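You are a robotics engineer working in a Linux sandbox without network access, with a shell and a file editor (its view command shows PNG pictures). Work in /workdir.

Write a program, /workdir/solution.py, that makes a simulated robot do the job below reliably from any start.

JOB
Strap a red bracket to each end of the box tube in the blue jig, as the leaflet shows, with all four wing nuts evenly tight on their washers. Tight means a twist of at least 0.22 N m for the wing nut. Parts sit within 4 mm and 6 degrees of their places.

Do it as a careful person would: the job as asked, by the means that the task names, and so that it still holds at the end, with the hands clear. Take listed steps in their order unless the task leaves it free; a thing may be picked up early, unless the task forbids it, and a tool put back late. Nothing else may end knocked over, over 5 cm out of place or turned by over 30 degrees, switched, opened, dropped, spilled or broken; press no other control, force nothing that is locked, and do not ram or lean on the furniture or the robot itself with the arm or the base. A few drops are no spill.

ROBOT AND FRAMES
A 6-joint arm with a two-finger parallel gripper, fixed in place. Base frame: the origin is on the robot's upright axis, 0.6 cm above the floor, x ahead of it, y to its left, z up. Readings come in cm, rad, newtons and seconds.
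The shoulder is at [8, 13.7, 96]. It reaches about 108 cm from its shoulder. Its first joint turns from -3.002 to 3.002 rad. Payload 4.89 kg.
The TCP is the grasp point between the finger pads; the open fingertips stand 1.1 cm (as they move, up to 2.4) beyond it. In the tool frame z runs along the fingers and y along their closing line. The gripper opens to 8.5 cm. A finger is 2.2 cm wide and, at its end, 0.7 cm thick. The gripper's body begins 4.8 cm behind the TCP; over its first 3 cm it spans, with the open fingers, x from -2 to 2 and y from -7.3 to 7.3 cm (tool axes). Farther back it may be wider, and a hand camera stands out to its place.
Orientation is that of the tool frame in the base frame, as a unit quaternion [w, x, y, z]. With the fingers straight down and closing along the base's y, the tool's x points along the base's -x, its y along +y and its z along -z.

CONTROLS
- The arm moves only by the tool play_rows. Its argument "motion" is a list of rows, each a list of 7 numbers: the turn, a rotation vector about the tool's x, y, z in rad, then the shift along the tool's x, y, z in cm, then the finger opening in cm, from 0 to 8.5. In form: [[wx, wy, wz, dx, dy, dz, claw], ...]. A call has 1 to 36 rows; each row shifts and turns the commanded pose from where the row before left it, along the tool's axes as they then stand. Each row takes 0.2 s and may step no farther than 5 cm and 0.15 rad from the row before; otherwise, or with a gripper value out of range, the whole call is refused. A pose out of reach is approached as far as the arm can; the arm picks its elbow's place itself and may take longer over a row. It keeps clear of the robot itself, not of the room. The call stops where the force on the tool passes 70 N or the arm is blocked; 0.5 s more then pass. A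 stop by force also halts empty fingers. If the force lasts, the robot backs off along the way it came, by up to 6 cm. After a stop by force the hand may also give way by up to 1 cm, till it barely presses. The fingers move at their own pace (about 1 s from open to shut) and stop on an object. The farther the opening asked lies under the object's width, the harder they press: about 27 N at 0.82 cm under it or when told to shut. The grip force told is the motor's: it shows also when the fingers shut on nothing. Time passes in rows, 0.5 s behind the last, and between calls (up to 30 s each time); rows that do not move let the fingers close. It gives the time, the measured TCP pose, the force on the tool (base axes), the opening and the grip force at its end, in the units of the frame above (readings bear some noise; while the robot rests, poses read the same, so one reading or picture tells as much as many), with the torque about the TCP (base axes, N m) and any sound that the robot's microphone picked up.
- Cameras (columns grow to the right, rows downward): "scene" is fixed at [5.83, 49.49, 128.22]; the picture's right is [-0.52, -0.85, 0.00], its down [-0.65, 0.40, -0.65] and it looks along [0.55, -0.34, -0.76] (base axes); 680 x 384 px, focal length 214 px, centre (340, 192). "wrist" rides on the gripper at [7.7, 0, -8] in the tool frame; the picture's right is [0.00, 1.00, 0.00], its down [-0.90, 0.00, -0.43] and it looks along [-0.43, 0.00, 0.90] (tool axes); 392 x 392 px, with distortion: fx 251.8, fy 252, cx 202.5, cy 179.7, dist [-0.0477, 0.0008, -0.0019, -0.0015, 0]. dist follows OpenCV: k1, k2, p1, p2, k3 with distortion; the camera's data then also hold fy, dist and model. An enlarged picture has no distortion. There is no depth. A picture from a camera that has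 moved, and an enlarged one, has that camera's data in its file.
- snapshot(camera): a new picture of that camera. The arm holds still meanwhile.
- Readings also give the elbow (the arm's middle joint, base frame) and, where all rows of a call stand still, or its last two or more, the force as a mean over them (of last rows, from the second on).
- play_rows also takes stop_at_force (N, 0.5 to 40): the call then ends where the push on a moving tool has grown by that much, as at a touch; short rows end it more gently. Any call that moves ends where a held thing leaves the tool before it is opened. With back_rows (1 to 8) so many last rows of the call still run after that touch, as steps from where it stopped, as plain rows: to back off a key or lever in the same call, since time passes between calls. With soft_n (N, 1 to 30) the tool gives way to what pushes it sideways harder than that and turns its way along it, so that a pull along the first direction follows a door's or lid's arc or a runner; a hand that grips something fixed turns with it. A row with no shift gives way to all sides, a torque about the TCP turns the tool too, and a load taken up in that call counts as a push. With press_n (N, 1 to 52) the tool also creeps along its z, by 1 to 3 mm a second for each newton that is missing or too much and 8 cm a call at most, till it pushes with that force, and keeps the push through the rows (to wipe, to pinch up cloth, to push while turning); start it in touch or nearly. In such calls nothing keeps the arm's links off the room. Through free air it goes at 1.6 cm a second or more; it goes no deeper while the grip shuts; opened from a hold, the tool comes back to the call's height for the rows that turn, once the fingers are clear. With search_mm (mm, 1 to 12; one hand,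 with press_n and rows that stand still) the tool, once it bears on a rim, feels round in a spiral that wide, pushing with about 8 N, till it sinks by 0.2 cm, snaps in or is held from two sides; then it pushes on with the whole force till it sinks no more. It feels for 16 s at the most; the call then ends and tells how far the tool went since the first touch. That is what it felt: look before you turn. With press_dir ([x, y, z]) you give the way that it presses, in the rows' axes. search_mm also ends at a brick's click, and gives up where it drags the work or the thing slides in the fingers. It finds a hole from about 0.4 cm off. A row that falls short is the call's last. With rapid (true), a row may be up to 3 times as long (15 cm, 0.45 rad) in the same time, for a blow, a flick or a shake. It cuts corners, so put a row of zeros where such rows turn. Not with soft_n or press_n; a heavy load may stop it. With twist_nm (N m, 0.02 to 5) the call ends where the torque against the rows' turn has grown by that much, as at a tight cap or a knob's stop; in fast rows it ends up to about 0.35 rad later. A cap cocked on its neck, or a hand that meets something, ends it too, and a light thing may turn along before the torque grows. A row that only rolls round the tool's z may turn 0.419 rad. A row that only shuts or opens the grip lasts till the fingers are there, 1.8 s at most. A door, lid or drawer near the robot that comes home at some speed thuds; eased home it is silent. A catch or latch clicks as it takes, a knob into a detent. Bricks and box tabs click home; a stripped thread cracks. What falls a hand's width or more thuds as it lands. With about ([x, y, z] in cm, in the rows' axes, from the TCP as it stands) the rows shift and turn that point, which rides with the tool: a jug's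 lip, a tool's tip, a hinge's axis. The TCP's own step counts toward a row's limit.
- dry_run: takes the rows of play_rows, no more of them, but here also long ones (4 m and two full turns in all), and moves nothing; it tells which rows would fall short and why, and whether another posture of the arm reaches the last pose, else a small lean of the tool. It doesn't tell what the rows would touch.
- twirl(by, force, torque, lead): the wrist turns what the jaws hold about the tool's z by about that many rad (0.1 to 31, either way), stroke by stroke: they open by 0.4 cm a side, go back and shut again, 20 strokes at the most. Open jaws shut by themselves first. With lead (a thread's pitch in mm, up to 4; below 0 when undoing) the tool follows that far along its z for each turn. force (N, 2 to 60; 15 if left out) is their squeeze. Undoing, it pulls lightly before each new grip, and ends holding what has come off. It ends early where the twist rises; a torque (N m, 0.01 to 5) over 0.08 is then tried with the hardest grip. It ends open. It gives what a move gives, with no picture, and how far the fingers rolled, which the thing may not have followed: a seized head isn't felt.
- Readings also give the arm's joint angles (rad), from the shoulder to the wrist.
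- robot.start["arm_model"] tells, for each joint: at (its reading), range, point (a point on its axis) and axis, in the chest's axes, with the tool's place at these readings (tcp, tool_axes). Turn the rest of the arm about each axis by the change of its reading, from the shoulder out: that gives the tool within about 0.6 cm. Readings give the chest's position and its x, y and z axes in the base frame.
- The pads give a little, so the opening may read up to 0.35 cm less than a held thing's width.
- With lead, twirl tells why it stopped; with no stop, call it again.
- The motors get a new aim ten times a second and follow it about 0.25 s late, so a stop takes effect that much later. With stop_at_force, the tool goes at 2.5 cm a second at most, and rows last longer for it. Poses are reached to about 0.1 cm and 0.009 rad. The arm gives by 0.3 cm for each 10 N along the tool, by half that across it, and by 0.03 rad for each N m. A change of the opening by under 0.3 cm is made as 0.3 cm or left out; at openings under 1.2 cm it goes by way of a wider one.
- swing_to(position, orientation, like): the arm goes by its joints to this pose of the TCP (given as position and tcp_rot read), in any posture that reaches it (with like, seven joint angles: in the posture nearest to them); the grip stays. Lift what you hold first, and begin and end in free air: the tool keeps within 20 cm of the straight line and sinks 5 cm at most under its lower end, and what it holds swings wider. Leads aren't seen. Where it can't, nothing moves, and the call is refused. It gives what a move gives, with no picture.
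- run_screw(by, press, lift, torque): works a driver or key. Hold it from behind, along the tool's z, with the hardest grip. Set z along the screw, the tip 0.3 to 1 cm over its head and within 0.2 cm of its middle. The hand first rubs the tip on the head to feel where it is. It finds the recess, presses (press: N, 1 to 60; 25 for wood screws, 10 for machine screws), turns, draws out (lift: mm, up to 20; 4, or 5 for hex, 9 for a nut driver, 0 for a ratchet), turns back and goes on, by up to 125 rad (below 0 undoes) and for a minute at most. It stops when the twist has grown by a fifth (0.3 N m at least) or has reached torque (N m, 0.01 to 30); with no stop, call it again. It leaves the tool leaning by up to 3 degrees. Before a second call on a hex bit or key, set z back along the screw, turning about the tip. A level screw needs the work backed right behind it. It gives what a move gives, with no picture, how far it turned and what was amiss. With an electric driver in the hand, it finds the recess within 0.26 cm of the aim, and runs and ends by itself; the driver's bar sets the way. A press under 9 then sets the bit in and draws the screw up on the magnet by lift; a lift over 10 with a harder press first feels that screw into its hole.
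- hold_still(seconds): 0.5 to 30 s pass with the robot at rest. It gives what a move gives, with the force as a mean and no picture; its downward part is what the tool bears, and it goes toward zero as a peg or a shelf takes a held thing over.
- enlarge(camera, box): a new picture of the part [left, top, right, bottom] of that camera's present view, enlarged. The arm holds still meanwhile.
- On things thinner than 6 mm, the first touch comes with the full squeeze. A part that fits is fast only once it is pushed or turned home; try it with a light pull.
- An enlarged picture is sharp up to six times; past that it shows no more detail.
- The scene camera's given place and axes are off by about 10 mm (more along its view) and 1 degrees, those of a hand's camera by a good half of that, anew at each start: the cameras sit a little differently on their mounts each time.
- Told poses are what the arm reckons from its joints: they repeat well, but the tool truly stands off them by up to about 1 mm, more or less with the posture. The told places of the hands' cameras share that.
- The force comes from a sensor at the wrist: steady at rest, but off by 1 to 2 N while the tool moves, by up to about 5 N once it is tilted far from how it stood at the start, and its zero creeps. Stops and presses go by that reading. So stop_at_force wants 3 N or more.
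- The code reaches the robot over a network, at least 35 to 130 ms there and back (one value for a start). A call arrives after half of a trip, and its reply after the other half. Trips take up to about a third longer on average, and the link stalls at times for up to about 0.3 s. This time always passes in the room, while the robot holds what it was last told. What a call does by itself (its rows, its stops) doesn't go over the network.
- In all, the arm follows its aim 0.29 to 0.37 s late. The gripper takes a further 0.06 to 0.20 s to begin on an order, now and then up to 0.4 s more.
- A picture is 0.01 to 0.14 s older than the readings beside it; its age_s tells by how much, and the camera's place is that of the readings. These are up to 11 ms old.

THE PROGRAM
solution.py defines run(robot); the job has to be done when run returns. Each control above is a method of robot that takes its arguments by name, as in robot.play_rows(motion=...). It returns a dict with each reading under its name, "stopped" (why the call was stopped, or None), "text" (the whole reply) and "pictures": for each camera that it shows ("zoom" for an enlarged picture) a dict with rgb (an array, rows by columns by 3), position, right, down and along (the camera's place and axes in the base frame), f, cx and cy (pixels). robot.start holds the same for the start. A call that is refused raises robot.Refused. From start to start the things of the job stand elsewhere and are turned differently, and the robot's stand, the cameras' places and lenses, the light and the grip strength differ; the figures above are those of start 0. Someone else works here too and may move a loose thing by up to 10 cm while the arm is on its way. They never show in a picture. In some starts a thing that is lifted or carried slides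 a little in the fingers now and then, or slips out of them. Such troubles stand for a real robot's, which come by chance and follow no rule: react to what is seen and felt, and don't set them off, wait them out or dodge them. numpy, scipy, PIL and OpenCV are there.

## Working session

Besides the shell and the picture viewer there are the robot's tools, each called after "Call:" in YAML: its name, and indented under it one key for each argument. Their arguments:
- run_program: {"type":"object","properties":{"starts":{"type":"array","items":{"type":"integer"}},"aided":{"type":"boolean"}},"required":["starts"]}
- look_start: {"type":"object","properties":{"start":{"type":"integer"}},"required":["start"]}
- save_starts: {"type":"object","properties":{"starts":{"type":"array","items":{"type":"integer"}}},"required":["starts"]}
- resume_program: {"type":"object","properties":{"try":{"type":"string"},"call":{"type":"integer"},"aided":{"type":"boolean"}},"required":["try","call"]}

Start 0 reads:
time_s: 0.0
position: [55.72, 6.37, 98.88]
tcp_rot: [-0.001, 0.0, 1.0, 0.0]
wrist_force: [0.0, 0.0, 0.0]
torque: [0.0, 0.0, 0.0]
opening: 8.5
finger_force: 0.0
joint angles: [-0.143, 0.054, 0.0, 1.92, 1.972, 1.571, -0.143]
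elbow: [8.3, 0.39, 138.4]
chest position: [0.01, -0.0, 96.01]
chest axes: [[1.0, 0.0001, 0.0], [-0.0001, 1.0, 0.0], [0.0, 0.0, 1.0]]
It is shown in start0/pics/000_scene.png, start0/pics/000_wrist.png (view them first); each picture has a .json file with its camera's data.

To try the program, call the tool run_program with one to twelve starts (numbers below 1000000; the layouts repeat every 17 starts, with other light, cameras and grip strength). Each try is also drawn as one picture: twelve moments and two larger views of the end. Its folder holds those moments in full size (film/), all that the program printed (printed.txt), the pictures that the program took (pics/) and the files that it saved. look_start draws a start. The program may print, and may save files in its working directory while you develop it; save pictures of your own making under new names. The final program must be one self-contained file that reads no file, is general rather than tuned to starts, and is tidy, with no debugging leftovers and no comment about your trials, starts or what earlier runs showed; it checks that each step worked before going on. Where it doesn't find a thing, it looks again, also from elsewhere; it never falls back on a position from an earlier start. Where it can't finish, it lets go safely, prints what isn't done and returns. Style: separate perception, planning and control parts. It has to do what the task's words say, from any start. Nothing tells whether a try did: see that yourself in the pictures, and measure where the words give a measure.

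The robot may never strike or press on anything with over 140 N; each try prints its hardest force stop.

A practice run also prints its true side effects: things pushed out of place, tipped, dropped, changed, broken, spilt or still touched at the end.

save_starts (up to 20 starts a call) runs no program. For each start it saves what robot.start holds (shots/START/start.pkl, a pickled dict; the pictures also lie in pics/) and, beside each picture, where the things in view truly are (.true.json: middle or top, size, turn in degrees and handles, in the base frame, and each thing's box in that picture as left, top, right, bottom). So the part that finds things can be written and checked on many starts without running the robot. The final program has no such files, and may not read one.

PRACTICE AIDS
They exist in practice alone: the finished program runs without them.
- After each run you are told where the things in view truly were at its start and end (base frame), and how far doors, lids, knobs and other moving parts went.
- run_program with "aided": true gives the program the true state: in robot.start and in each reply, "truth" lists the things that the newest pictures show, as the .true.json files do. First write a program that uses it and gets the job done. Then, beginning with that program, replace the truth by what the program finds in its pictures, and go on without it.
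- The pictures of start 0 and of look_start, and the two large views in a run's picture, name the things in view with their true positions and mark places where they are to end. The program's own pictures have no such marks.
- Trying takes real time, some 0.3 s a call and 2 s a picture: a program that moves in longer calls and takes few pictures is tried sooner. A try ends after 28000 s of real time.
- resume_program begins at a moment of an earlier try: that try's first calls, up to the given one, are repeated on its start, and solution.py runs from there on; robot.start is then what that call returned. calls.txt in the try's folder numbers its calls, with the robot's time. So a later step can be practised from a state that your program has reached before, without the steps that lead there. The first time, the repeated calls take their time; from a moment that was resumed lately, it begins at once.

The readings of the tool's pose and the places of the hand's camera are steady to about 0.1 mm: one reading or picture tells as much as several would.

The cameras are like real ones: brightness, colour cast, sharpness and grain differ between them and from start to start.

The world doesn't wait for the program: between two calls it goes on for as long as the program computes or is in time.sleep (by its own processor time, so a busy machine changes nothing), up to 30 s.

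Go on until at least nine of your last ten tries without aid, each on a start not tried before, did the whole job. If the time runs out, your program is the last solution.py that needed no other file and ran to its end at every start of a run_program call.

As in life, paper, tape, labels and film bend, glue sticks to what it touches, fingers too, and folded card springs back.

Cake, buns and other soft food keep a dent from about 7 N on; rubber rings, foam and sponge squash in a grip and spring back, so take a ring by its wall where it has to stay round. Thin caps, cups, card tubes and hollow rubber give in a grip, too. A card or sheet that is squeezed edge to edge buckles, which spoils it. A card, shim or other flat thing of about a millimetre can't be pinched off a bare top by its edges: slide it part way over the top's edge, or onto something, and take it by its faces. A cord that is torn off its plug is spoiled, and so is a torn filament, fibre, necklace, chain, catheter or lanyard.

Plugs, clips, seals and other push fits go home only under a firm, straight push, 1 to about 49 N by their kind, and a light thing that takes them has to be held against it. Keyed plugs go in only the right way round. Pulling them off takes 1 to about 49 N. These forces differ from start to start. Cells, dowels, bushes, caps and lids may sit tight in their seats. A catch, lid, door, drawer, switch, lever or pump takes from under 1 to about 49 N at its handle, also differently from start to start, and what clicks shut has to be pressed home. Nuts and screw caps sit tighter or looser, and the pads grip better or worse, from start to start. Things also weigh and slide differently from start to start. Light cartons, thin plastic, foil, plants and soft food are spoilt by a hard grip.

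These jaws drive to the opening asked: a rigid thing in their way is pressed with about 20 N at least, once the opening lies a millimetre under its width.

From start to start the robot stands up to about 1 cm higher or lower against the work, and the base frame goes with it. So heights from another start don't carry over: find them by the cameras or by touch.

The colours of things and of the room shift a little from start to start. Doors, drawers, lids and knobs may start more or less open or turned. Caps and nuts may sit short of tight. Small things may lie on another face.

```bash
cd /workdir; ls -laR . | head -50; cat start0/pics/*.json; nproc; free -g
```

```text
.:
total 16
drwxr-xr-x  4 agent agent 4096 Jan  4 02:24 .
drwxr-xr-x 22 root  root  4096 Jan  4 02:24 ..
drwxr-xr-x  2 agent agent 4096 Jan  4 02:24 pics
drwxr-xr-x  3 agent agent 4096 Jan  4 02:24 start0

./pics:
total 8
drwxr-xr-x 2 agent agent 4096 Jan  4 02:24 .
drwxr-xr-x 4 agent agent 4096 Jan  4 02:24 ..

./start0:
total 12
drwxr-xr-x 3 agent agent 4096 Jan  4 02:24 .
drwxr-xr-x 4 agent agent 4096 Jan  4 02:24 ..
drwxr-xr-x 2 agent agent 4096 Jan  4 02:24 pics

./start0/pics:
total 596
drwxr-xr-x 2 agent agent   4096 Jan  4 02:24 .
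drwxr-xr-x 3 agent agent   4096 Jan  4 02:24 ..
-rw-r--r-- 1 agent agent    195 Jan  1  1970 000_scene.json
-rw-r--r-- 1 agent agent 404325 Jan  1  1970 000_scene.png
-rw-r--r-- 1 agent agent    272 Jan  1  1970 000_wrist.json
-rw-r--r-- 1 agent agent 188328 Jan  1  1970 000_wrist.png
{"position": [5.83, 49.49, 128.22], "right": [-0.5189, -0.8548, 0.0], "down": [-0.6526, 0.3961, -0.6459], "along": [0.5522, -0.3352, -0.7634], "f": 213.9, "cx": 340.0, "cy": 192.0, "age_s": 0.11}{"position": [48.03, 6.34, 106.79], "right": [-0.0007, 1.0, -0.001], "down": [0.9037, 0.001, 0.4282], "along": [0.4282, -0.0006, -0.9037], "f": 251.8, "cx": 202.5, "cy": 179.7, "fy": 252.0, "dist": [-0.0477, 0.0008, -0.0019, -0.0015, 0], "model": "radial", "age_s": 0.096}2
               total        used        free      shared  buff/cache   available
Mem:               3           0           3           0           0           3
Swap:              0           0           0
```

View /workdir/start0/pics/000_scene.png

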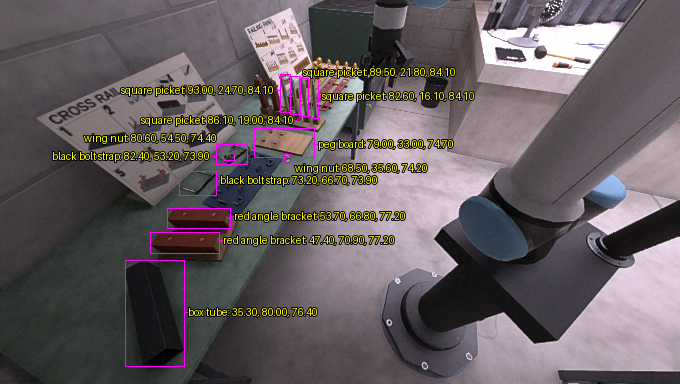

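View /workdir/start0/pics/000_wrist.png

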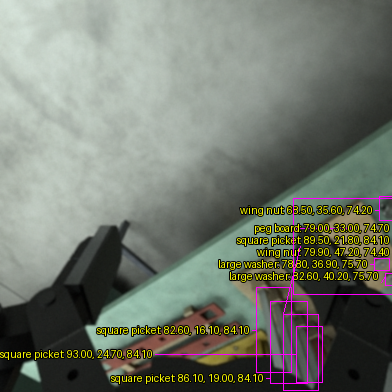

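Call:
save_starts:
  starts: [0,1,2,3,4,5,6,7,8,9,10,11,12,13,14,15,16]

```text
shots/0: start.pkl, pics/000_scene.true.json, pics/000_wrist.true.json
shots/1: start.pkl, pics/000_scene.true.json, pics/000_wrist.true.json
shots/2: start.pkl, pics/000_scene.true.json, pics/000_wrist.true.json
shots/3: start.pkl, pics/000_scene.true.json, pics/000_wrist.true.json
shots/4: start.pkl, pics/000_scene.true.json, pics/000_wrist.true.json
shots/5: start.pkl, pics/000_scene.true.json, pics/000_wrist.true.json
shots/6: start.pkl, pics/000_scene.true.json, pics/000_wrist.true.json
shots/7: start.pkl, pics/000_scene.true.json, pics/000_wrist.true.json
shots/8: start.pkl, pics/000_scene.true.json, pics/000_wrist.true.json
shots/9: start.pkl, pics/000_scene.true.json, pics/000_wrist.true.json
shots/10: start.pkl, pics/000_scene.true.json, pics/000_wrist.true.json
shots/11: start.pkl, pics/000_scene.true.json, pics/000_wrist.true.json
shots/12: start.pkl, pics/000_scene.true.json, pics/000_wrist.true.json
shots/13: start.pkl, pics/000_scene.true.json, pics/000_wrist.true.json
shots/14: start.pkl, pics/000_scene.true.json, pics/000_wrist.true.json
shots/15: start.pkl, pics/000_scene.true.json, pics/000_wrist.true.json
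shots/16: start.pkl, pics/000_scene.true.json, pics/000_wrist.true.json
```

Call:
look_start:
  start: 1

```text
time_s: 0.0
position: [1.58, 56.75, 100.05]
tcp_rot: [0.0, 0.0, 1.0, -0.001]
wrist_force: [0.0, 0.0, 0.0]
torque: [0.0, 0.0, 0.0]
opening: 8.51
finger_force: 0.1
joint angles: [1.41, 0.202, 0.0, 1.716, 1.916, 1.571, 1.412]
elbow: [6.71, 8.5, 137.6]
chest position: [0.0, -0.01, 95.98]
chest axes: [[1.0, 0.0, 0.0], [0.0, 1.0, 0.0], [0.0, 0.0, 1.0]]
pictures: runs/002_start1/pics/000_scene.png, runs/002_start1/pics/000_wrist.png
```

```bash
cd /workdir; cat shots/0/pics/000_scene.true.json; echo; cat shots/0/pics/000_wrist.true.json; echo; ls shots/0/pics; python3 -c "
import pickle
d=pickle.load(open('shots/0/start.pkl','rb'))
for k,v in d.items():
    if k!='pictures': print(k,v)
for k,v in d['pictures'].items(): print(k,{a:(b if a!='rgb' else b.shape) for a,b in v.items()})
"; python3 -V; pip list 2>/dev/null
```

```text
{"time_s": 0.0, "things": [{"name": "box tube", "centre": [35.3, 80.0, 76.4], "size": [22.0, 4.0, 6.0], "yaw": -171.0, "tilt": 0, "foot_top_z": [73.4, 79.4], "box": [125, 260, 184, 366]}, {"name": "black bolt strap", "centre": [73.2, 66.7, 73.9], "size": [9.6, 1.2, 7.4], "yaw": -49.0, "tilt": 92, "foot_top_z": [73.2, 74.7], "box": [179, 171, 216, 195]}, {"name": "red angle bracket", "centre": [47.4, 70.9, 77.2], "size": [15.6, 3.8, 3.8], "yaw": -122.0, "tilt": 90, "foot_top_z": [75.3, 79.1], "box": [150, 232, 219, 253]}, {"name": "large washer", "centre": [78.8, 36.9, 75.7], "size": [2.4, 2.4, 0.2], "yaw": -138.0, "tilt": 0, "foot_top_z": [75.6, 75.8]}, {"name": "black bolt strap", "centre": [82.4, 53.2, 73.9], "size": [9.6, 1.2, 7.4], "yaw": -62.0, "tilt": 92, "foot_top_z": [73.2, 74.7], "box": [216, 144, 247, 164]}, {"name": "red angle bracket",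 "centre": [53.7, 66.8, 77.2], "size": [15.6, 3.8, 3.8], "yaw": -122.0, "tilt": 90, "foot_top_z": [75.3, 79.1], "box": [167, 208, 230, 228]}, {"name": "large washer", "centre": [82.6, 40.2, 75.7], "size": [2.4, 2.4, 0.2], "yaw": -138.0, "tilt": 0, "foot_top_z": [75.6, 75.8]}, {"name": "wing nut", "centre": [80.6, 54.5, 74.4], "size": [3.8, 1.7, 2.1], "yaw": -105.0, "tilt": 0, "foot_top_z": [73.4, 75.5], "box": [223, 153, 234, 160]}, {"name": "wing nut", "centre": [79.9, 47.2, 74.4], "size": [3.8, 1.7, 2.1], "yaw": 150.0, "tilt": 0, "foot_top_z": [73.4, 75.5]}, {"name": "wing nut", "centre": [68.5, 35.6, 74.2], "size": [3.8, 1.7, 2.1], "yaw": -12.0, "tilt": 90, "foot_top_z": [72.8, 75.7], "box": [284, 154, 291, 163]}, {"name": "square picket", "centre": [82.6, 16.1, 84.1], "size": [1.2, 1.2, 18.4], "yaw": -51.0, "tilt": 0, "foot_top_z": [74.9, 93.3], "box": [311, 79, 318, 118]}, {"name": "square picket", "centre": [86.1, 19.0, 84.1], "size": [1.2, 1.2, 18.4], "yaw": -51.0, "tilt": 0, "foot_top_z": [74.9, 93.3], "box": [300, 78, 308, 116]}, {"name": "square picket", "centre": [89.5, 21.8, 84.1], "size": [1.2, 1.2, 18.4], "yaw": -51.0, "tilt": 0, "foot_top_z": [74.9, 93.3], "box": [290, 76, 299, 114]}, {"name": "peg board", "centre": [79.0, 33.0, 74.7], "size": [12.0, 21.0, 2.6], "yaw": -48.0, "tilt": 0, "foot_top_z": [73.4, 76.0], "box": [254, 128, 314, 157]}, {"name": "square picket", "centre": [93.0, 24.7, 84.1], "size": [1.2, 1.2, 18.4], "yaw": -51.0, "tilt": 0, "foot_top_z": [74.9, 93.3], "box": [280, 74, 290, 112]}]}
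{"time_s": 0.0, "things": [{"name": "box tube", "centre": [35.3, 80.0, 76.4], "size": [22.0, 4.0, 6.0], "yaw": -171.0, "tilt": 0, "foot_top_z": [73.4, 79.4]}, {"name": "black bolt strap", "centre": [73.2, 66.7, 73.9], "size": [9.6, 1.2, 7.4], "yaw": -49.0, "tilt": 92, "foot_top_z": [73.2, 74.7]}, {"name": "red angle bracket", "centre": [47.4, 70.9, 77.2], "size": [15.6, 3.8, 3.8], "yaw": -122.0, "tilt": 90, "foot_top_z": [75.3, 79.1]}, {"name": "large washer", "centre": [78.8, 36.9, 75.7], "size": [2.4, 2.4, 0.2], "yaw": -138.0, "tilt": 0, "foot_top_z": [75.6, 75.8], "box": [374, 258, 389, 270]}, {"name": "black bolt strap", "centre": [82.4, 53.2, 73.9], "size": [9.6, 1.2, 7.4], "yaw": -62.0, "tilt": 92, "foot_top_z": [73.2, 74.7]}, {"name": "red angle bracket", "centre": [53.7, 66.8, 77.2], "size": [15.6, 3.8, 3.8], "yaw": -122.0, "tilt": 90, "foot_top_z": [75.3, 79.1]}, {"name": "large washer", "centre": [82.6, 40.2, 75.7], "size": [2.4, 2.4, 0.2], "yaw": -138.0, "tilt": 0, "foot_top_z": [75.6, 75.8], "box": [385, 273, 399, 285]}, {"name": "wing nut", "centre": [80.6, 54.5, 74.4], "size": [3.8, 1.7, 2.1], "yaw": -105.0, "tilt": 0, "foot_top_z": [73.4, 75.5]}, {"name": "wing nut", "centre": [79.9, 47.2, 74.4], "size": [3.8, 1.7, 2.1], "yaw": 150.0, "tilt": 0, "foot_top_z": [73.4, 75.5], "box": [419, 258, 423, 271]}, {"name": "wing nut", "centre": [68.5, 35.6, 74.2], "size": [3.8, 1.7, 2.1], "yaw": -12.0, "tilt": 90, "foot_top_z": [72.8, 75.7], "box": [379, 196, 398, 220]}, {"name": "square picket", "centre": [82.6, 16.1, 84.1], "size": [1.2, 1.2, 18.4], "yaw": -51.0, "tilt": 0, "foot_top_z": [74.9, 93.3], "box": [256, 287, 291, 372]}, {"name": "square picket", "centre": [86.1, 19.0, 84.1], "size": [1.2, 1.2, 18.4], "yaw": -51.0, "tilt": 0, "foot_top_z": [74.9, 93.3], "box":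 [270, 301, 307, 383]}, {"name": "square picket", "centre": [89.5, 21.8, 84.1], "size": [1.2, 1.2, 18.4], "yaw": -51.0, "tilt": 0, "foot_top_z": [74.9, 93.3], "box": [283, 314, 318, 390]}, {"name": "peg board", "centre": [79.0, 33.0, 74.7], "size": [12.0, 21.0, 2.6], "yaw": -48.0, "tilt": 0, "foot_top_z": [73.4, 76.0], "box": [293, 198, 411, 294]}, {"name": "square picket", "centre": [93.0, 24.7, 84.1], "size": [1.2, 1.2, 18.4], "yaw": -51.0, "tilt": 0, "foot_top_z": [74.9, 93.3], "box": [296, 326, 322, 382]}]}
000_scene.json
000_scene.png
000_scene.true.json
000_wrist.json
000_wrist.png
000_wrist.true.json
stopped None
text time_s: 0.0
position: [55.72, 6.37, 98.88]
tcp_rot: [-0.001, 0.0, 1.0, 0.0]
wrist_force: [0.0, 0.0, 0.0]
torque: [0.0, 0.0, 0.0]
opening: 8.5
finger_force: 0.0
joint angles: [-0.143, 0.054, 0.0, 1.92, 1.972, 1.571, -0.143]
elbow: [8.3, 0.39, 138.4]
chest position: [0.01, -0.0, 96.01]
chest axes: [[1.0, 0.0001, 0.0], [-0.0001, 1.0, 0.0], [0.0, 0.0, 1.0]]
time_s 0.0
position [55.72, 6.37, 98.88]
tcp_rot [-0.001, 0.0, 1.0, 0.0]
wrist_force [0.0, 0.0, 0.0]
torque [0.0, 0.0, 0.0]
opening 8.5
finger_force 0.0
joint angles [-0.143, 0.054, 0.0, 1.92, 1.972, 1.571, -0.143]
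elbow [8.3, 0.39, 138.4]
chest position [0.01, -0.0, 96.01]
chest axes [[1.0, 0.0001, 0.0], [-0.0001, 1.0, 0.0], [0.0, 0.0, 1.0]]
arm_model {'at': [-0.14329, 0.05341, 0.0, 1.91986, 1.97257, 1.57149, -0.14329], 'range': [[-2.96706, 2.96706], [-1.65806, 1.95477], [0.0, 0.0], [0.03491, 2.86234], [-1.15192, 4.76475], [-2.96706, 2.96706], [-3.05433, 3.05433]], 'point': [[6.0, 0.0, 0.0], [7.97, 13.66, 0.0], [7.97, 13.66, 0.0], [8.35, 0.37, 42.44], [44.04, -4.78, 27.08], [45.86, 7.79, 27.08], [55.74, 6.36, 17.07]], 'axis': [[0.0, 0.0, 1.0], [0.1428, 0.9898, 0.0], [0.0, 0.0, 0.0], [0.1428, 0.9898, 0.0], [-0.1428, -0.9898, 0.0], [-0.9898, 0.1428, 0.0008], [-0.0009, -0.0005, -1.0]], 'slides': [False, False, False, False, False, False, False], 'tcp': [55.73, 6.35, 2.87], 'tool_axes': [[-1.0, -0.0001, 0.0009], [-0.0001, 1.0, -0.0005], [-0.0009, -0.0005, -1.0]]}
scene {'position': array([  5.83,  49.49, 128.22]), 'right': array([-0.5189, -0.8548,  0.    ]), 'down': array([-0.6526,  0.3961, -0.6459]), 'along': array([ 0.5522, -0.3352, -0.7634]), 'f': 213.9, 'cx': 340.0, 'cy': 192.0, 'age_s': 0.11, 'rgb': (384, 680, 3)}
wrist {'position': array([ 48.03,   6.34, 106.79]), 'right': array([-7.e-04,  1.e+00, -1.e-03]), 'down': array([0.9037, 0.001 , 0.4282]), 'along': array([ 4.282e-01, -6.000e-04, -9.037e-01]), 'f': 251.8, 'cx': 202.5, 'cy': 179.7, 'fy': 252.0, 'dist': array([-0.0477,  0.0008, -0.0019, -0.0015,  0.    ]), 'model': 'radial', 'age_s': 0.096, 'rgb': (392, 392, 3)}
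Python 3.13.15
```

View /workdir/runs/002_start1/pics/000_scene.png

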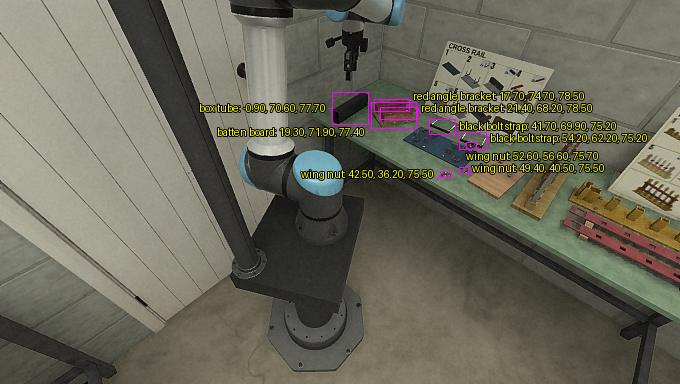

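View /workdir/runs/002_start1/pics/000_wrist.png

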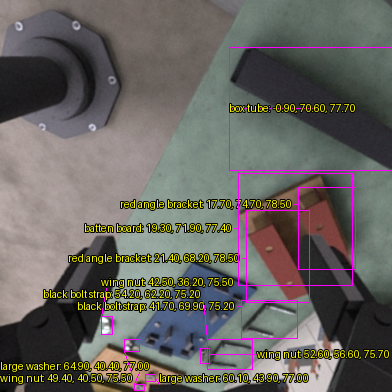

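```bash
cd /workdir; mkdir -p dev v; cat > dev/mont.py <<'E'
import pickle,cv2,numpy as np,json
ims=[];ws=[]
for s in range(17):
    d=pickle.load(open(f'shots/{s}/start.pkl','rb'))
    im=d['pictures']['scene']['rgb'][:,:,::-1].copy(); cv2.putText(im,str(s),(10,30),0,1,(0,255,255),2); ims.append(im)
    w=d['pictures']['wrist']['rgb'][:,:,::-1].copy(); cv2.putText(w,str(s),(10,30),0,1,(0,255,255),2); ws.append(w)
    print(s,d['position'],d['tcp_rot'],d['pictures']['scene']['position'],d['pictures']['scene']['f'],d['pictures']['wrist']['f'],im.shape,w.shape)
    T={}
    for c in ('scene','wrist'):
        for t in json.load(open(f'shots/{s}/pics/000_{c}.true.json'))['things']:
            T[(t['name'],tuple(t['centre']))]=t
    print('   ','; '.join(f"{t['name'].split()[-1]} {t['centre']} {t['yaw']:.0f}/{t['tilt']}" for k,t in sorted(T.items()) if 'picket' not in t['name']))
ims.append(ims[0]*0)
cv2.imwrite('v/m1.png',np.vstack([np.hstack(ims[i:i+3]) for i in range(0,9,3)]))
cv2.imwrite('v/m2.png',np.vstack([np.hstack(ims[i:i+3]) for i in range(9,18,3)]))
E
python3 dev/mont.py; python3 -c "
import numpy,scipy,cv2,PIL;print(numpy.__version__,scipy.__version__,cv2.__version__)"; which gcc g++
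```

```text
0 [55.72, 6.37, 98.88] [-0.001, 0.0, 1.0, 0.0] [  5.83  49.49 128.22] 213.9 251.8 (384, 680, 3) (392, 392, 3)
    strap [73.2, 66.7, 73.9] -49/92; strap [82.4, 53.2, 73.9] -62/92; tube [35.3, 80.0, 76.4] -171/0; washer [78.8, 36.9, 75.7] -138/0; washer [82.6, 40.2, 75.7] -138/0; board [79.0, 33.0, 74.7] -48/0; bracket [47.4, 70.9, 77.2] -122/90; bracket [53.7, 66.8, 77.2] -122/90; nut [68.5, 35.6, 74.2] -12/90; nut [79.9, 47.2, 74.4] 150/0; nut [80.6, 54.5, 74.4] -105/0
1 [1.58, 56.75, 100.05] [0.0, 0.0, 1.0, -0.001] [ 21.76 -48.98 145.56] 283.8 251.8 (384, 680, 3) (392, 392, 3)
    board [19.3, 71.9, 77.4] -60/0; strap [41.7, 69.9, 75.2] -26/92; strap [54.2, 62.2, 75.2] -20/92; tube [-0.9, 70.6, 77.7] -116/0; washer [60.1, 43.9, 77.0] -126/0; washer [64.9, 40.4, 77.0] -126/0; bracket [17.7, 74.7, 78.5] -150/90; bracket [21.4, 68.2, 78.5] -150/90; nut [42.5, 36.2, 75.5] 1/90; nut [49.4, 40.5, 75.5] -145/90; nut [52.6, 56.6, 75.7] -17/0
2 [45.68, 44.54, 103.06] [0.0, 0.0, 1.0, 0.001] [  5.12 -48.85 145.1 ] 252.3 251.8 (384, 680, 3) (392, 392, 3)
    board [44.3, 59.4, 77.1] -49/0; strap [68.0, 59.4, 74.9] -22/92; strap [77.4, 50.6, 74.9] -43/92; tube [30.1, 75.3, 77.4] 145/0; washer [80.1, 35.0, 76.7] -131/0; washer [83.3, 38.8, 76.7] -131/0; washer [84.6, 31.1, 76.7] -131/0; washer [87.9, 34.9, 76.7] -131/0; leaflet [78.0, 70.1, 89.1] -45/0; bracket [42.2, 61.8, 78.2] -139/90; bracket [47.2, 56.1, 78.2] -139/90; nut [61.5, 33.0, 75.2] -9/90; nut [62.6, 24.8, 75.2] 169/90; nut [72.3, 19.9, 75.2] 2/90; nut [94.8, 38.8, 75.2] -168/90
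3 [24.31, 52.06, 102.39] [0.0, 0.0, 1.0, 0.0] [ 40.11  50.27 145.  ] 310.6 251.8 (384, 680, 3) (392, 392, 3)
    board [42.1, 67.8, 77.5] -45/0; strap [57.9, 62.0, 75.3] -39/92; strap [67.9, 54.8, 75.3] -27/92; tube [26.3, 80.8, 77.8] 124/0; washer [78.9, 42.7, 77.1] -129/0; washer [82.1, 46.6, 77.1] -129/0; washer [83.6, 38.9, 77.1] -129/0; washer [86.8, 42.8, 77.1] -129/0; bracket [39.8, 70.1, 78.6] -135/90; bracket [45.1, 64.8, 78.6] -135/90; nut [53.5, 35.6, 75.6] 19/90; nut [64.2, 44.6, 76.3] -45/123; nut [71.2, 57.3, 75.6] 134/90; nut [73.1, 20.0, 75.6] 92/90
4 [3.9, 54.28, 109.92] [0.0, 0.0, 1.0, 0.0] [ 21.58 -48.79 145.54] 281.0 251.8 (384, 680, 3) (392, 392, 3)
    strap [67.4, 68.6, 75.2] -21/92; strap [76.6, 60.5, 75.2] -42/92; tube [30.5, 78.9, 77.6] -126/0; washer [79.9, 45.9, 76.9] -124/0; washer [84.9, 42.6, 76.9] -124/0; washer [87.7, 46.8, 76.9] -124/0; bracket [45.0, 77.6, 78.4] -143/90; bracket [49.5, 71.7, 78.4] -143/90; nut [60.1, 36.7, 75.5] 83/90; nut [76.0, 43.0, 76.7] -50/90; nut [92.5, 44.7, 75.3] 98/123; nut [92.7, 52.7, 75.5] 77/90
5 [27.95, 36.62, 106.71] [0.0, -0.001, 1.0, 0.0] [  5.71  65.   144.01] 291.5 251.8 (384, 680, 3) (392, 392, 3)
    board [31.4, 62.1, 76.3] -25/0; strap [54.9, 62.9, 74.1] -42/92; strap [64.7, 55.6, 74.1] -35/92; tube [20.4, 83.5, 76.6] 54/0; washer [70.2, 44.2, 75.9] -131/0; washer [73.5, 47.9, 75.9] -131/0; washer [74.7, 40.2, 75.9] -131/0; washer [78.0, 44.0, 75.9] -131/0; bracket [28.6, 63.4, 77.4] -115/90; bracket [35.4, 60.2, 77.4] -115/90; nut [54.9, 36.9, 74.5] -83/90; nut [56.7, 26.0, 74.5] 132/90; nut [65.8, 54.7, 74.5] -172/90; nut [69.9, 50.3, 74.4] -154/90
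6 [31.55, 48.16, 98.45] [-0.001, 0.001, 1.0, 0.0] [ 22.87  65.28 128.63] 259.8 251.8 (384, 680, 3) (392, 392, 3)
    board [45.0, 62.2, 76.6] -54/0; strap [59.0, 54.2, 74.4] -40/92; strap [67.2, 44.4, 74.4] -55/92; tube [39.7, 73.7, 76.9] -140/0; washer [68.1, 23.5, 76.2] -129/0; washer [71.3, 27.3, 76.2] -129/0; washer [72.8, 19.7, 76.2] -129/0; washer [75.9, 23.5, 76.2] -129/0; leaflet [67.2, 63.4, 88.6] -48/0; bracket [43.1, 64.7, 77.7] -144/90; bracket [47.5, 58.7, 77.7] -144/90; nut [50.9, 43.0, 75.4] -119/123; nut [68.3, 46.0, 74.7] 21/90; nut [70.3, 34.0, 74.7] 36/90; nut [70.6, 39.8, 74.7] -60/90
7 [43.87, 26.64, 101.49] [0.0, 0.0, 1.0, 0.001] [ 22.69  65.4  143.72] 205.9 251.8 (384, 680, 3) (392, 392, 3)
    strap [48.5, 64.3, 73.8] -34/92; strap [62.8, 51.3, 73.8] -35/92; tube [13.9, 79.9, 76.3] -157/0; washer [66.4, 38.0, 75.6] -138/0; washer [70.0, 41.3, 75.6] -138/0; washer [70.4, 33.5, 75.6] -138/0; washer [74.1, 36.9, 75.6] -138/0; board [66.5, 34.1, 74.6] -48/0; bracket [23.7, 68.6, 77.1] -109/90; bracket [30.9, 66.3, 77.1] -109/90; nut [54.5, 24.4, 74.1] -125/90; nut [58.8, 22.6, 74.1] -45/90; nut [67.7, 29.8, 75.3] 5/90; nut [76.7, 40.6, 74.1] 85/90
8 [54.6, 12.71, 105.18] [0.0, 0.0, 1.0, 0.0] [ 40.89 -49.13 127.96] 240.2 251.8 (384, 680, 3) (392, 392, 3)
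    strap [65.2, 68.3, 73.6] -54/92; strap [74.4, 60.0, 73.6] -58/92; tube [30.5, 84.6, 76.1] 68/0; washer [72.9, 36.1, 75.4] -142/0; washer [76.9, 39.2, 75.4] -142/0; board [72.8, 32.2, 74.4] -52/0; bracket [49.0, 79.0, 76.9] -130/90; bracket [54.8, 74.2, 76.9] -130/90; nut [58.0, 40.0, 73.8] -86/123; nut [65.3, 42.4, 74.6] -76/123; nut [82.5, 54.9, 74.1] -161/0; nut [85.0, 46.8, 74.0] -83/90
9 [41.51, 32.4, 105.84] [-0.001, 0.0, 1.0, 0.0] [ 22.19  64.91 143.64] 205.9 251.8 (384, 680, 3) (392, 392, 3)
    strap [45.7, 80.9, 73.7] -33/92; strap [59.0, 73.8, 73.7] -29/92; tube [10.2, 84.8, 76.2] -140/0; washer [62.2, 58.7, 75.5] -125/0; washer [65.1, 62.8, 75.5] -125/0; washer [67.2, 55.3, 75.5] -125/0; washer [70.0, 59.4, 75.5] -125/0; bracket [23.4, 83.3, 77.0] -128/90; bracket [29.3, 78.7, 77.0] -128/90; nut [45.6, 49.4, 74.0] 168/90; nut [52.2, 68.3, 74.9] 117/109; nut [62.7, 52.5, 75.2] 124/90; nut [67.2, 45.9, 74.0] -120/90
10 [5.41, 53.08, 101.19] [0.0, 0.0, 1.0, 0.0] [ 22.24  50.71 143.88] 264.4 251.8 (384, 680, 3) (392, 392, 3)
    board [29.3, 73.6, 76.2] -15/0; strap [49.4, 74.5, 74.0] -26/92; strap [59.8, 66.0, 74.0] -39/92; tube [14.1, 82.3, 76.5] 57/0; washer [65.4, 49.9, 75.8] -117/0; washer [67.6, 54.4, 75.8] -117/0; washer [70.8, 47.3, 75.8] -117/0; washer [73.0, 51.7, 75.8] -117/0; bracket [26.3, 74.4, 77.3] -105/90; bracket [33.5, 72.4, 77.3] -105/90; nut [56.8, 61.8, 74.5] 165/0; nut [66.8, 65.1, 74.3] 1/90; nut [72.7, 39.8, 74.3] 176/90; nut [79.4, 54.3, 74.3] -123/90
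11 [56.67, -15.02, 98.94] [-0.001, 0.0, 1.0, 0.0] [  5.54 -48.79 127.87] 241.5 251.8 (384, 680, 3) (392, 392, 3)
    board [75.3, 0.8, 75.9] -85/0; strap [81.7, -29.7, 73.7] -91/92; strap [81.7, -13.2, 73.7] -88/92; tube [87.1, 20.1, 76.2] -50/0; washer [69.3, -49.6, 75.5] 175/0; washer [69.8, -43.7, 75.5] 175/0; washer [74.3, -50.1, 75.5] 175/0; washer [74.8, -44.1, 75.5] 175/0; leaflet [94.5, -28.7, 87.9] -86/0; board [67.0, -46.4, 74.5] -95/0; bracket [75.1, 3.9, 77.0] -175/90; bracket [75.7, -3.6, 77.0] -175/90; nut [55.6, -40.4, 74.1] -22/88; nut [62.3, -33.4, 74.7] 160/123; nut [76.4, -28.9, 74.2] -76/0; nut [82.0, -27.8, 74.0] 23/90
12 [14.64, 42.19, 100.07] [0.0, 0.001, 1.0, -0.001] [ 39.77  64.46 128.08] 210.6 251.8 (384, 680, 3) (392, 392, 3)
    board [35.5, 61.3, 76.2] -43/0; strap [57.0, 68.5, 74.0] -62/92; strap [70.7, 55.7, 74.0] -48/92; tube [24.4, 78.7, 76.5] 111/0; washer [72.7, 41.3, 75.8] -135/0; washer [76.2, 44.8, 75.8] -135/0; washer [76.9, 37.0, 75.8] -135/0; washer [80.5, 40.5, 75.8] -135/0; bracket [33.2, 63.4, 77.3] -133/90; bracket [38.6, 58.3, 77.3] -133/90; nut [56.3, 50.9, 75.0] -122/123; nut [62.0, 38.3, 74.5] 99/115; nut [67.3, 42.9, 74.3] -50/90; nut [71.3, 33.8, 75.6] 101/90
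13 [54.58, 12.67, 100.31] [0.0, 0.0, 1.0, 0.0] [ 22.63  49.74 144.85] 315.7 251.8 (384, 680, 3) (392, 392, 3)
    strap [63.9, 55.1, 74.8] -52/92; strap [78.4, 35.2, 74.8] -59/92; tube [46.0, 76.5, 77.2] 9/0; washer [76.8, 18.0, 76.5] -145/0; washer [80.2, 13.1, 76.5] -145/0; washer [80.9, 20.8, 76.5] -145/0; washer [84.3, 15.9, 76.5] -145/0; board [76.5, 14.1, 75.5] -55/0; bracket [44.1, 52.2, 78.0] -116/90; bracket [50.9, 48.9, 78.0] -116/90; nut [66.5, 20.7, 75.6] 76/139; nut [75.2, 4.0, 75.3] -99/0; nut [80.0, 36.5, 75.1] 66/90; nut [89.4, 27.0, 75.1] 34/90
14 [41.42, 33.51, 108.57] [0.0, 0.0, 1.0, 0.0] [ 22.98 -63.86 129.93] 234.2 251.8 (384, 680, 3) (392, 392, 3)
    strap [71.7, 59.8, 74.6] -47/92; strap [80.5, 50.4, 74.6] -46/92; tube [33.9, 76.0, 77.1] 72/0; washer [83.7, 28.8, 76.4] -134/0; washer [87.1, 32.4, 76.4] -134/0; washer [88.0, 24.6, 76.4] -134/0; washer [91.5, 28.3, 76.4] -134/0; bracket [53.9, 71.3, 77.9] -156/90; bracket [57.0, 64.5, 77.9] -156/90; nut [73.6, 29.4, 74.9] 94/90; nut [78.0, 55.7, 74.9] -142/90; nut [80.9, 45.3, 76.2] 83/91; nut [84.0, 19.9, 76.1] 148/90
15 [5.35, 61.06, 105.77] [0.0, 0.0, 1.0, 0.0] [ 22.61  50.07 145.09] 205.9 251.8 (384, 680, 3) (392, 392, 3)
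    board [34.6, 60.8, 77.5] -47/0; strap [54.5, 61.7, 75.3] -44/92; strap [66.8, 48.5, 75.3] -45/92; tube [26.9, 79.3, 77.8] -171/0; washer [65.5, 32.0, 77.1] -135/0; washer [69.0, 35.5, 77.1] -135/0; bracket [32.4, 63.1, 78.6] -137/90; bracket [37.5, 57.6, 78.6] -137/90; nut [47.4, 33.0, 75.6] 25/90; nut [52.7, 23.9, 75.6] -122/90; nut [58.2, 20.0, 75.7] -179/80; nut [76.9, 42.0, 75.6] 142/90
16 [44.24, 41.93, 103.87] [0.0, 0.0, 1.0, 0.0] [  6.24  50.36 128.25] 295.4 251.8 (384, 680, 3) (392, 392, 3)
    strap [48.0, 75.0, 74.7] -47/92; strap [57.9, 65.6, 74.7] -41/92; tube [12.8, 93.1, 77.2] 69/0; washer [61.8, 46.7, 76.5] -117/0; washer [64.1, 51.2, 76.5] -117/0; washer [67.2, 44.0, 76.5] -117/0; washer [69.5, 48.4, 76.5] -117/0; board [63.4, 43.1, 75.5] -27/0; bracket [25.0, 80.7, 78.0] -100/90; bracket [32.4, 79.4, 78.0] -100/90; nut [43.9, 42.1, 75.0] 117/90; nut [48.2, 46.5, 75.0] 83/90; nut [67.2, 60.1, 75.0] 145/90; nut [71.6, 43.4, 75.0] 51/90
2.3.5 1.16.1 4.12.0which: no gcc in (/usr/local/sbin:/usr/local/bin:/usr/sbin:/usr/bin:/sbin:/bin)
which: no g++ in (/usr/local/sbin:/usr/local/bin:/usr/sbin:/usr/bin:/sbin:/bin)
```

View /workdir/v/m1.png

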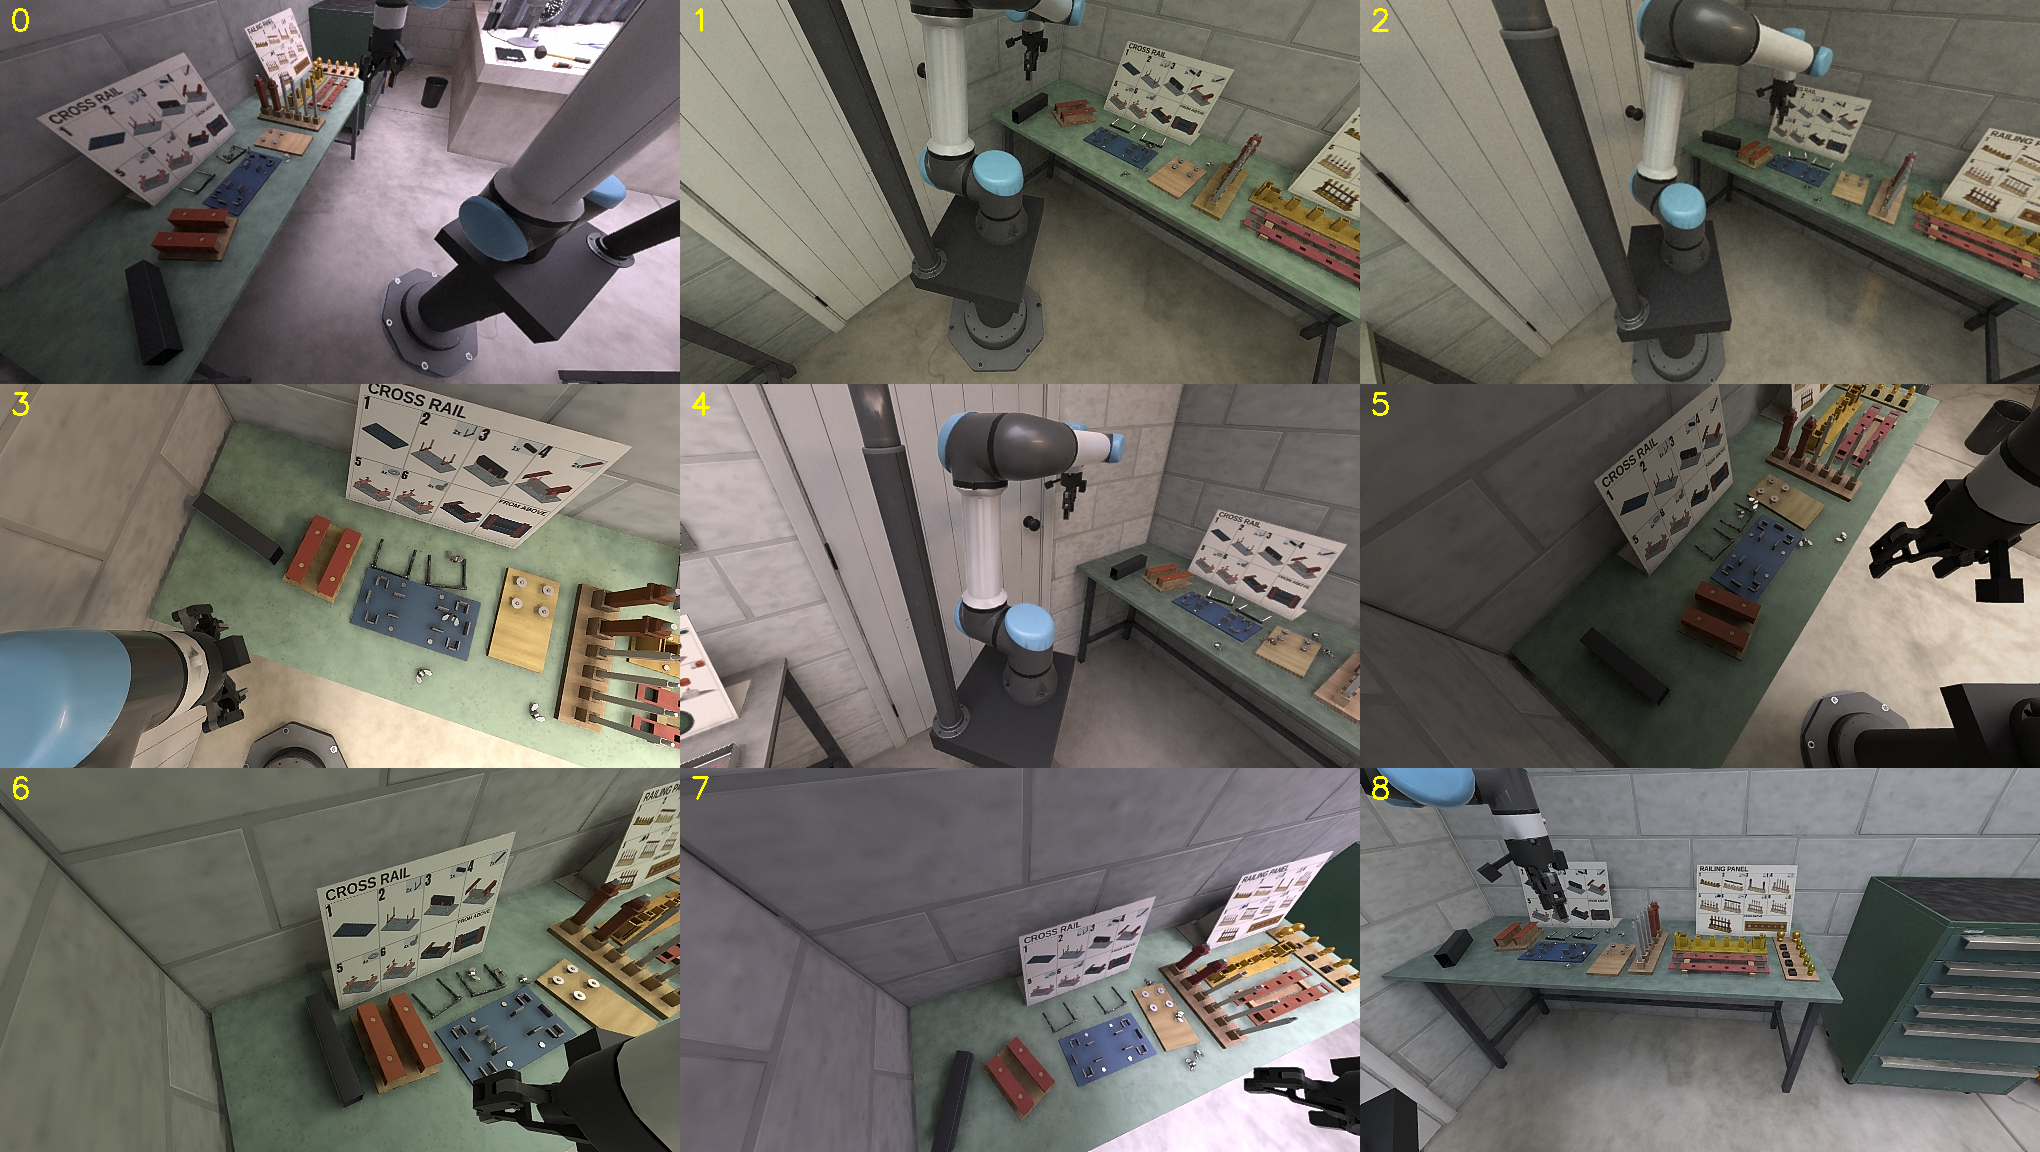

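View /workdir/v/m2.png

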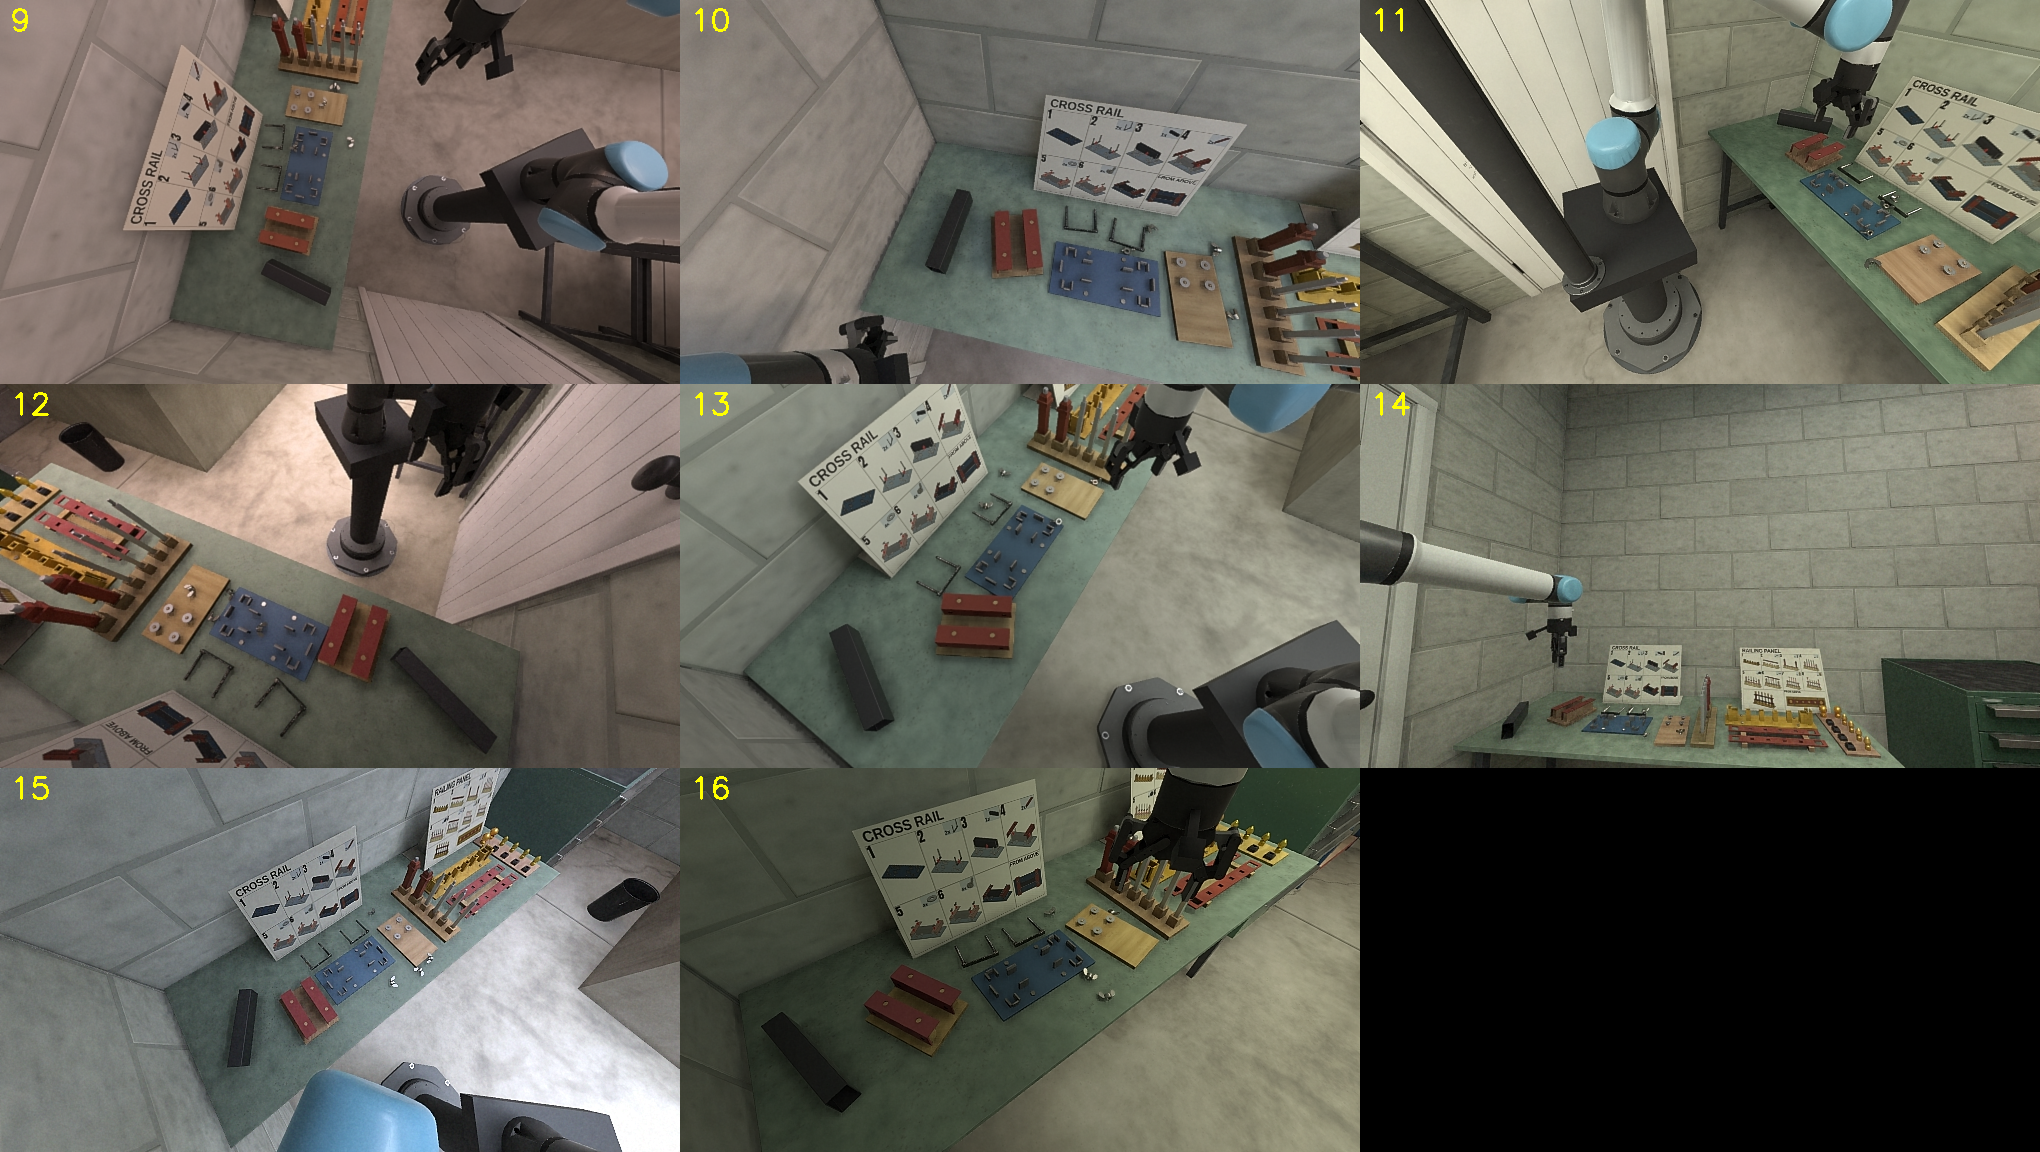

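```bash
cd /workdir; cat > solution.py <<'E'
def run(robot):
    for box in ([340,0,640,170],[345,0,500,130],[460,30,630,170],[345,145,495,285],[480,170,570,300],[270,120,380,230]):
        r=robot.enlarge(camera='scene',box=box)
        print(r['text']); print({k:(v if k!='rgb' else v.shape) for k,v in r['pictures']['zoom'].items()})
        print(r.keys())
    print(r.get('truth'))
E
```

```text
(no output)
```

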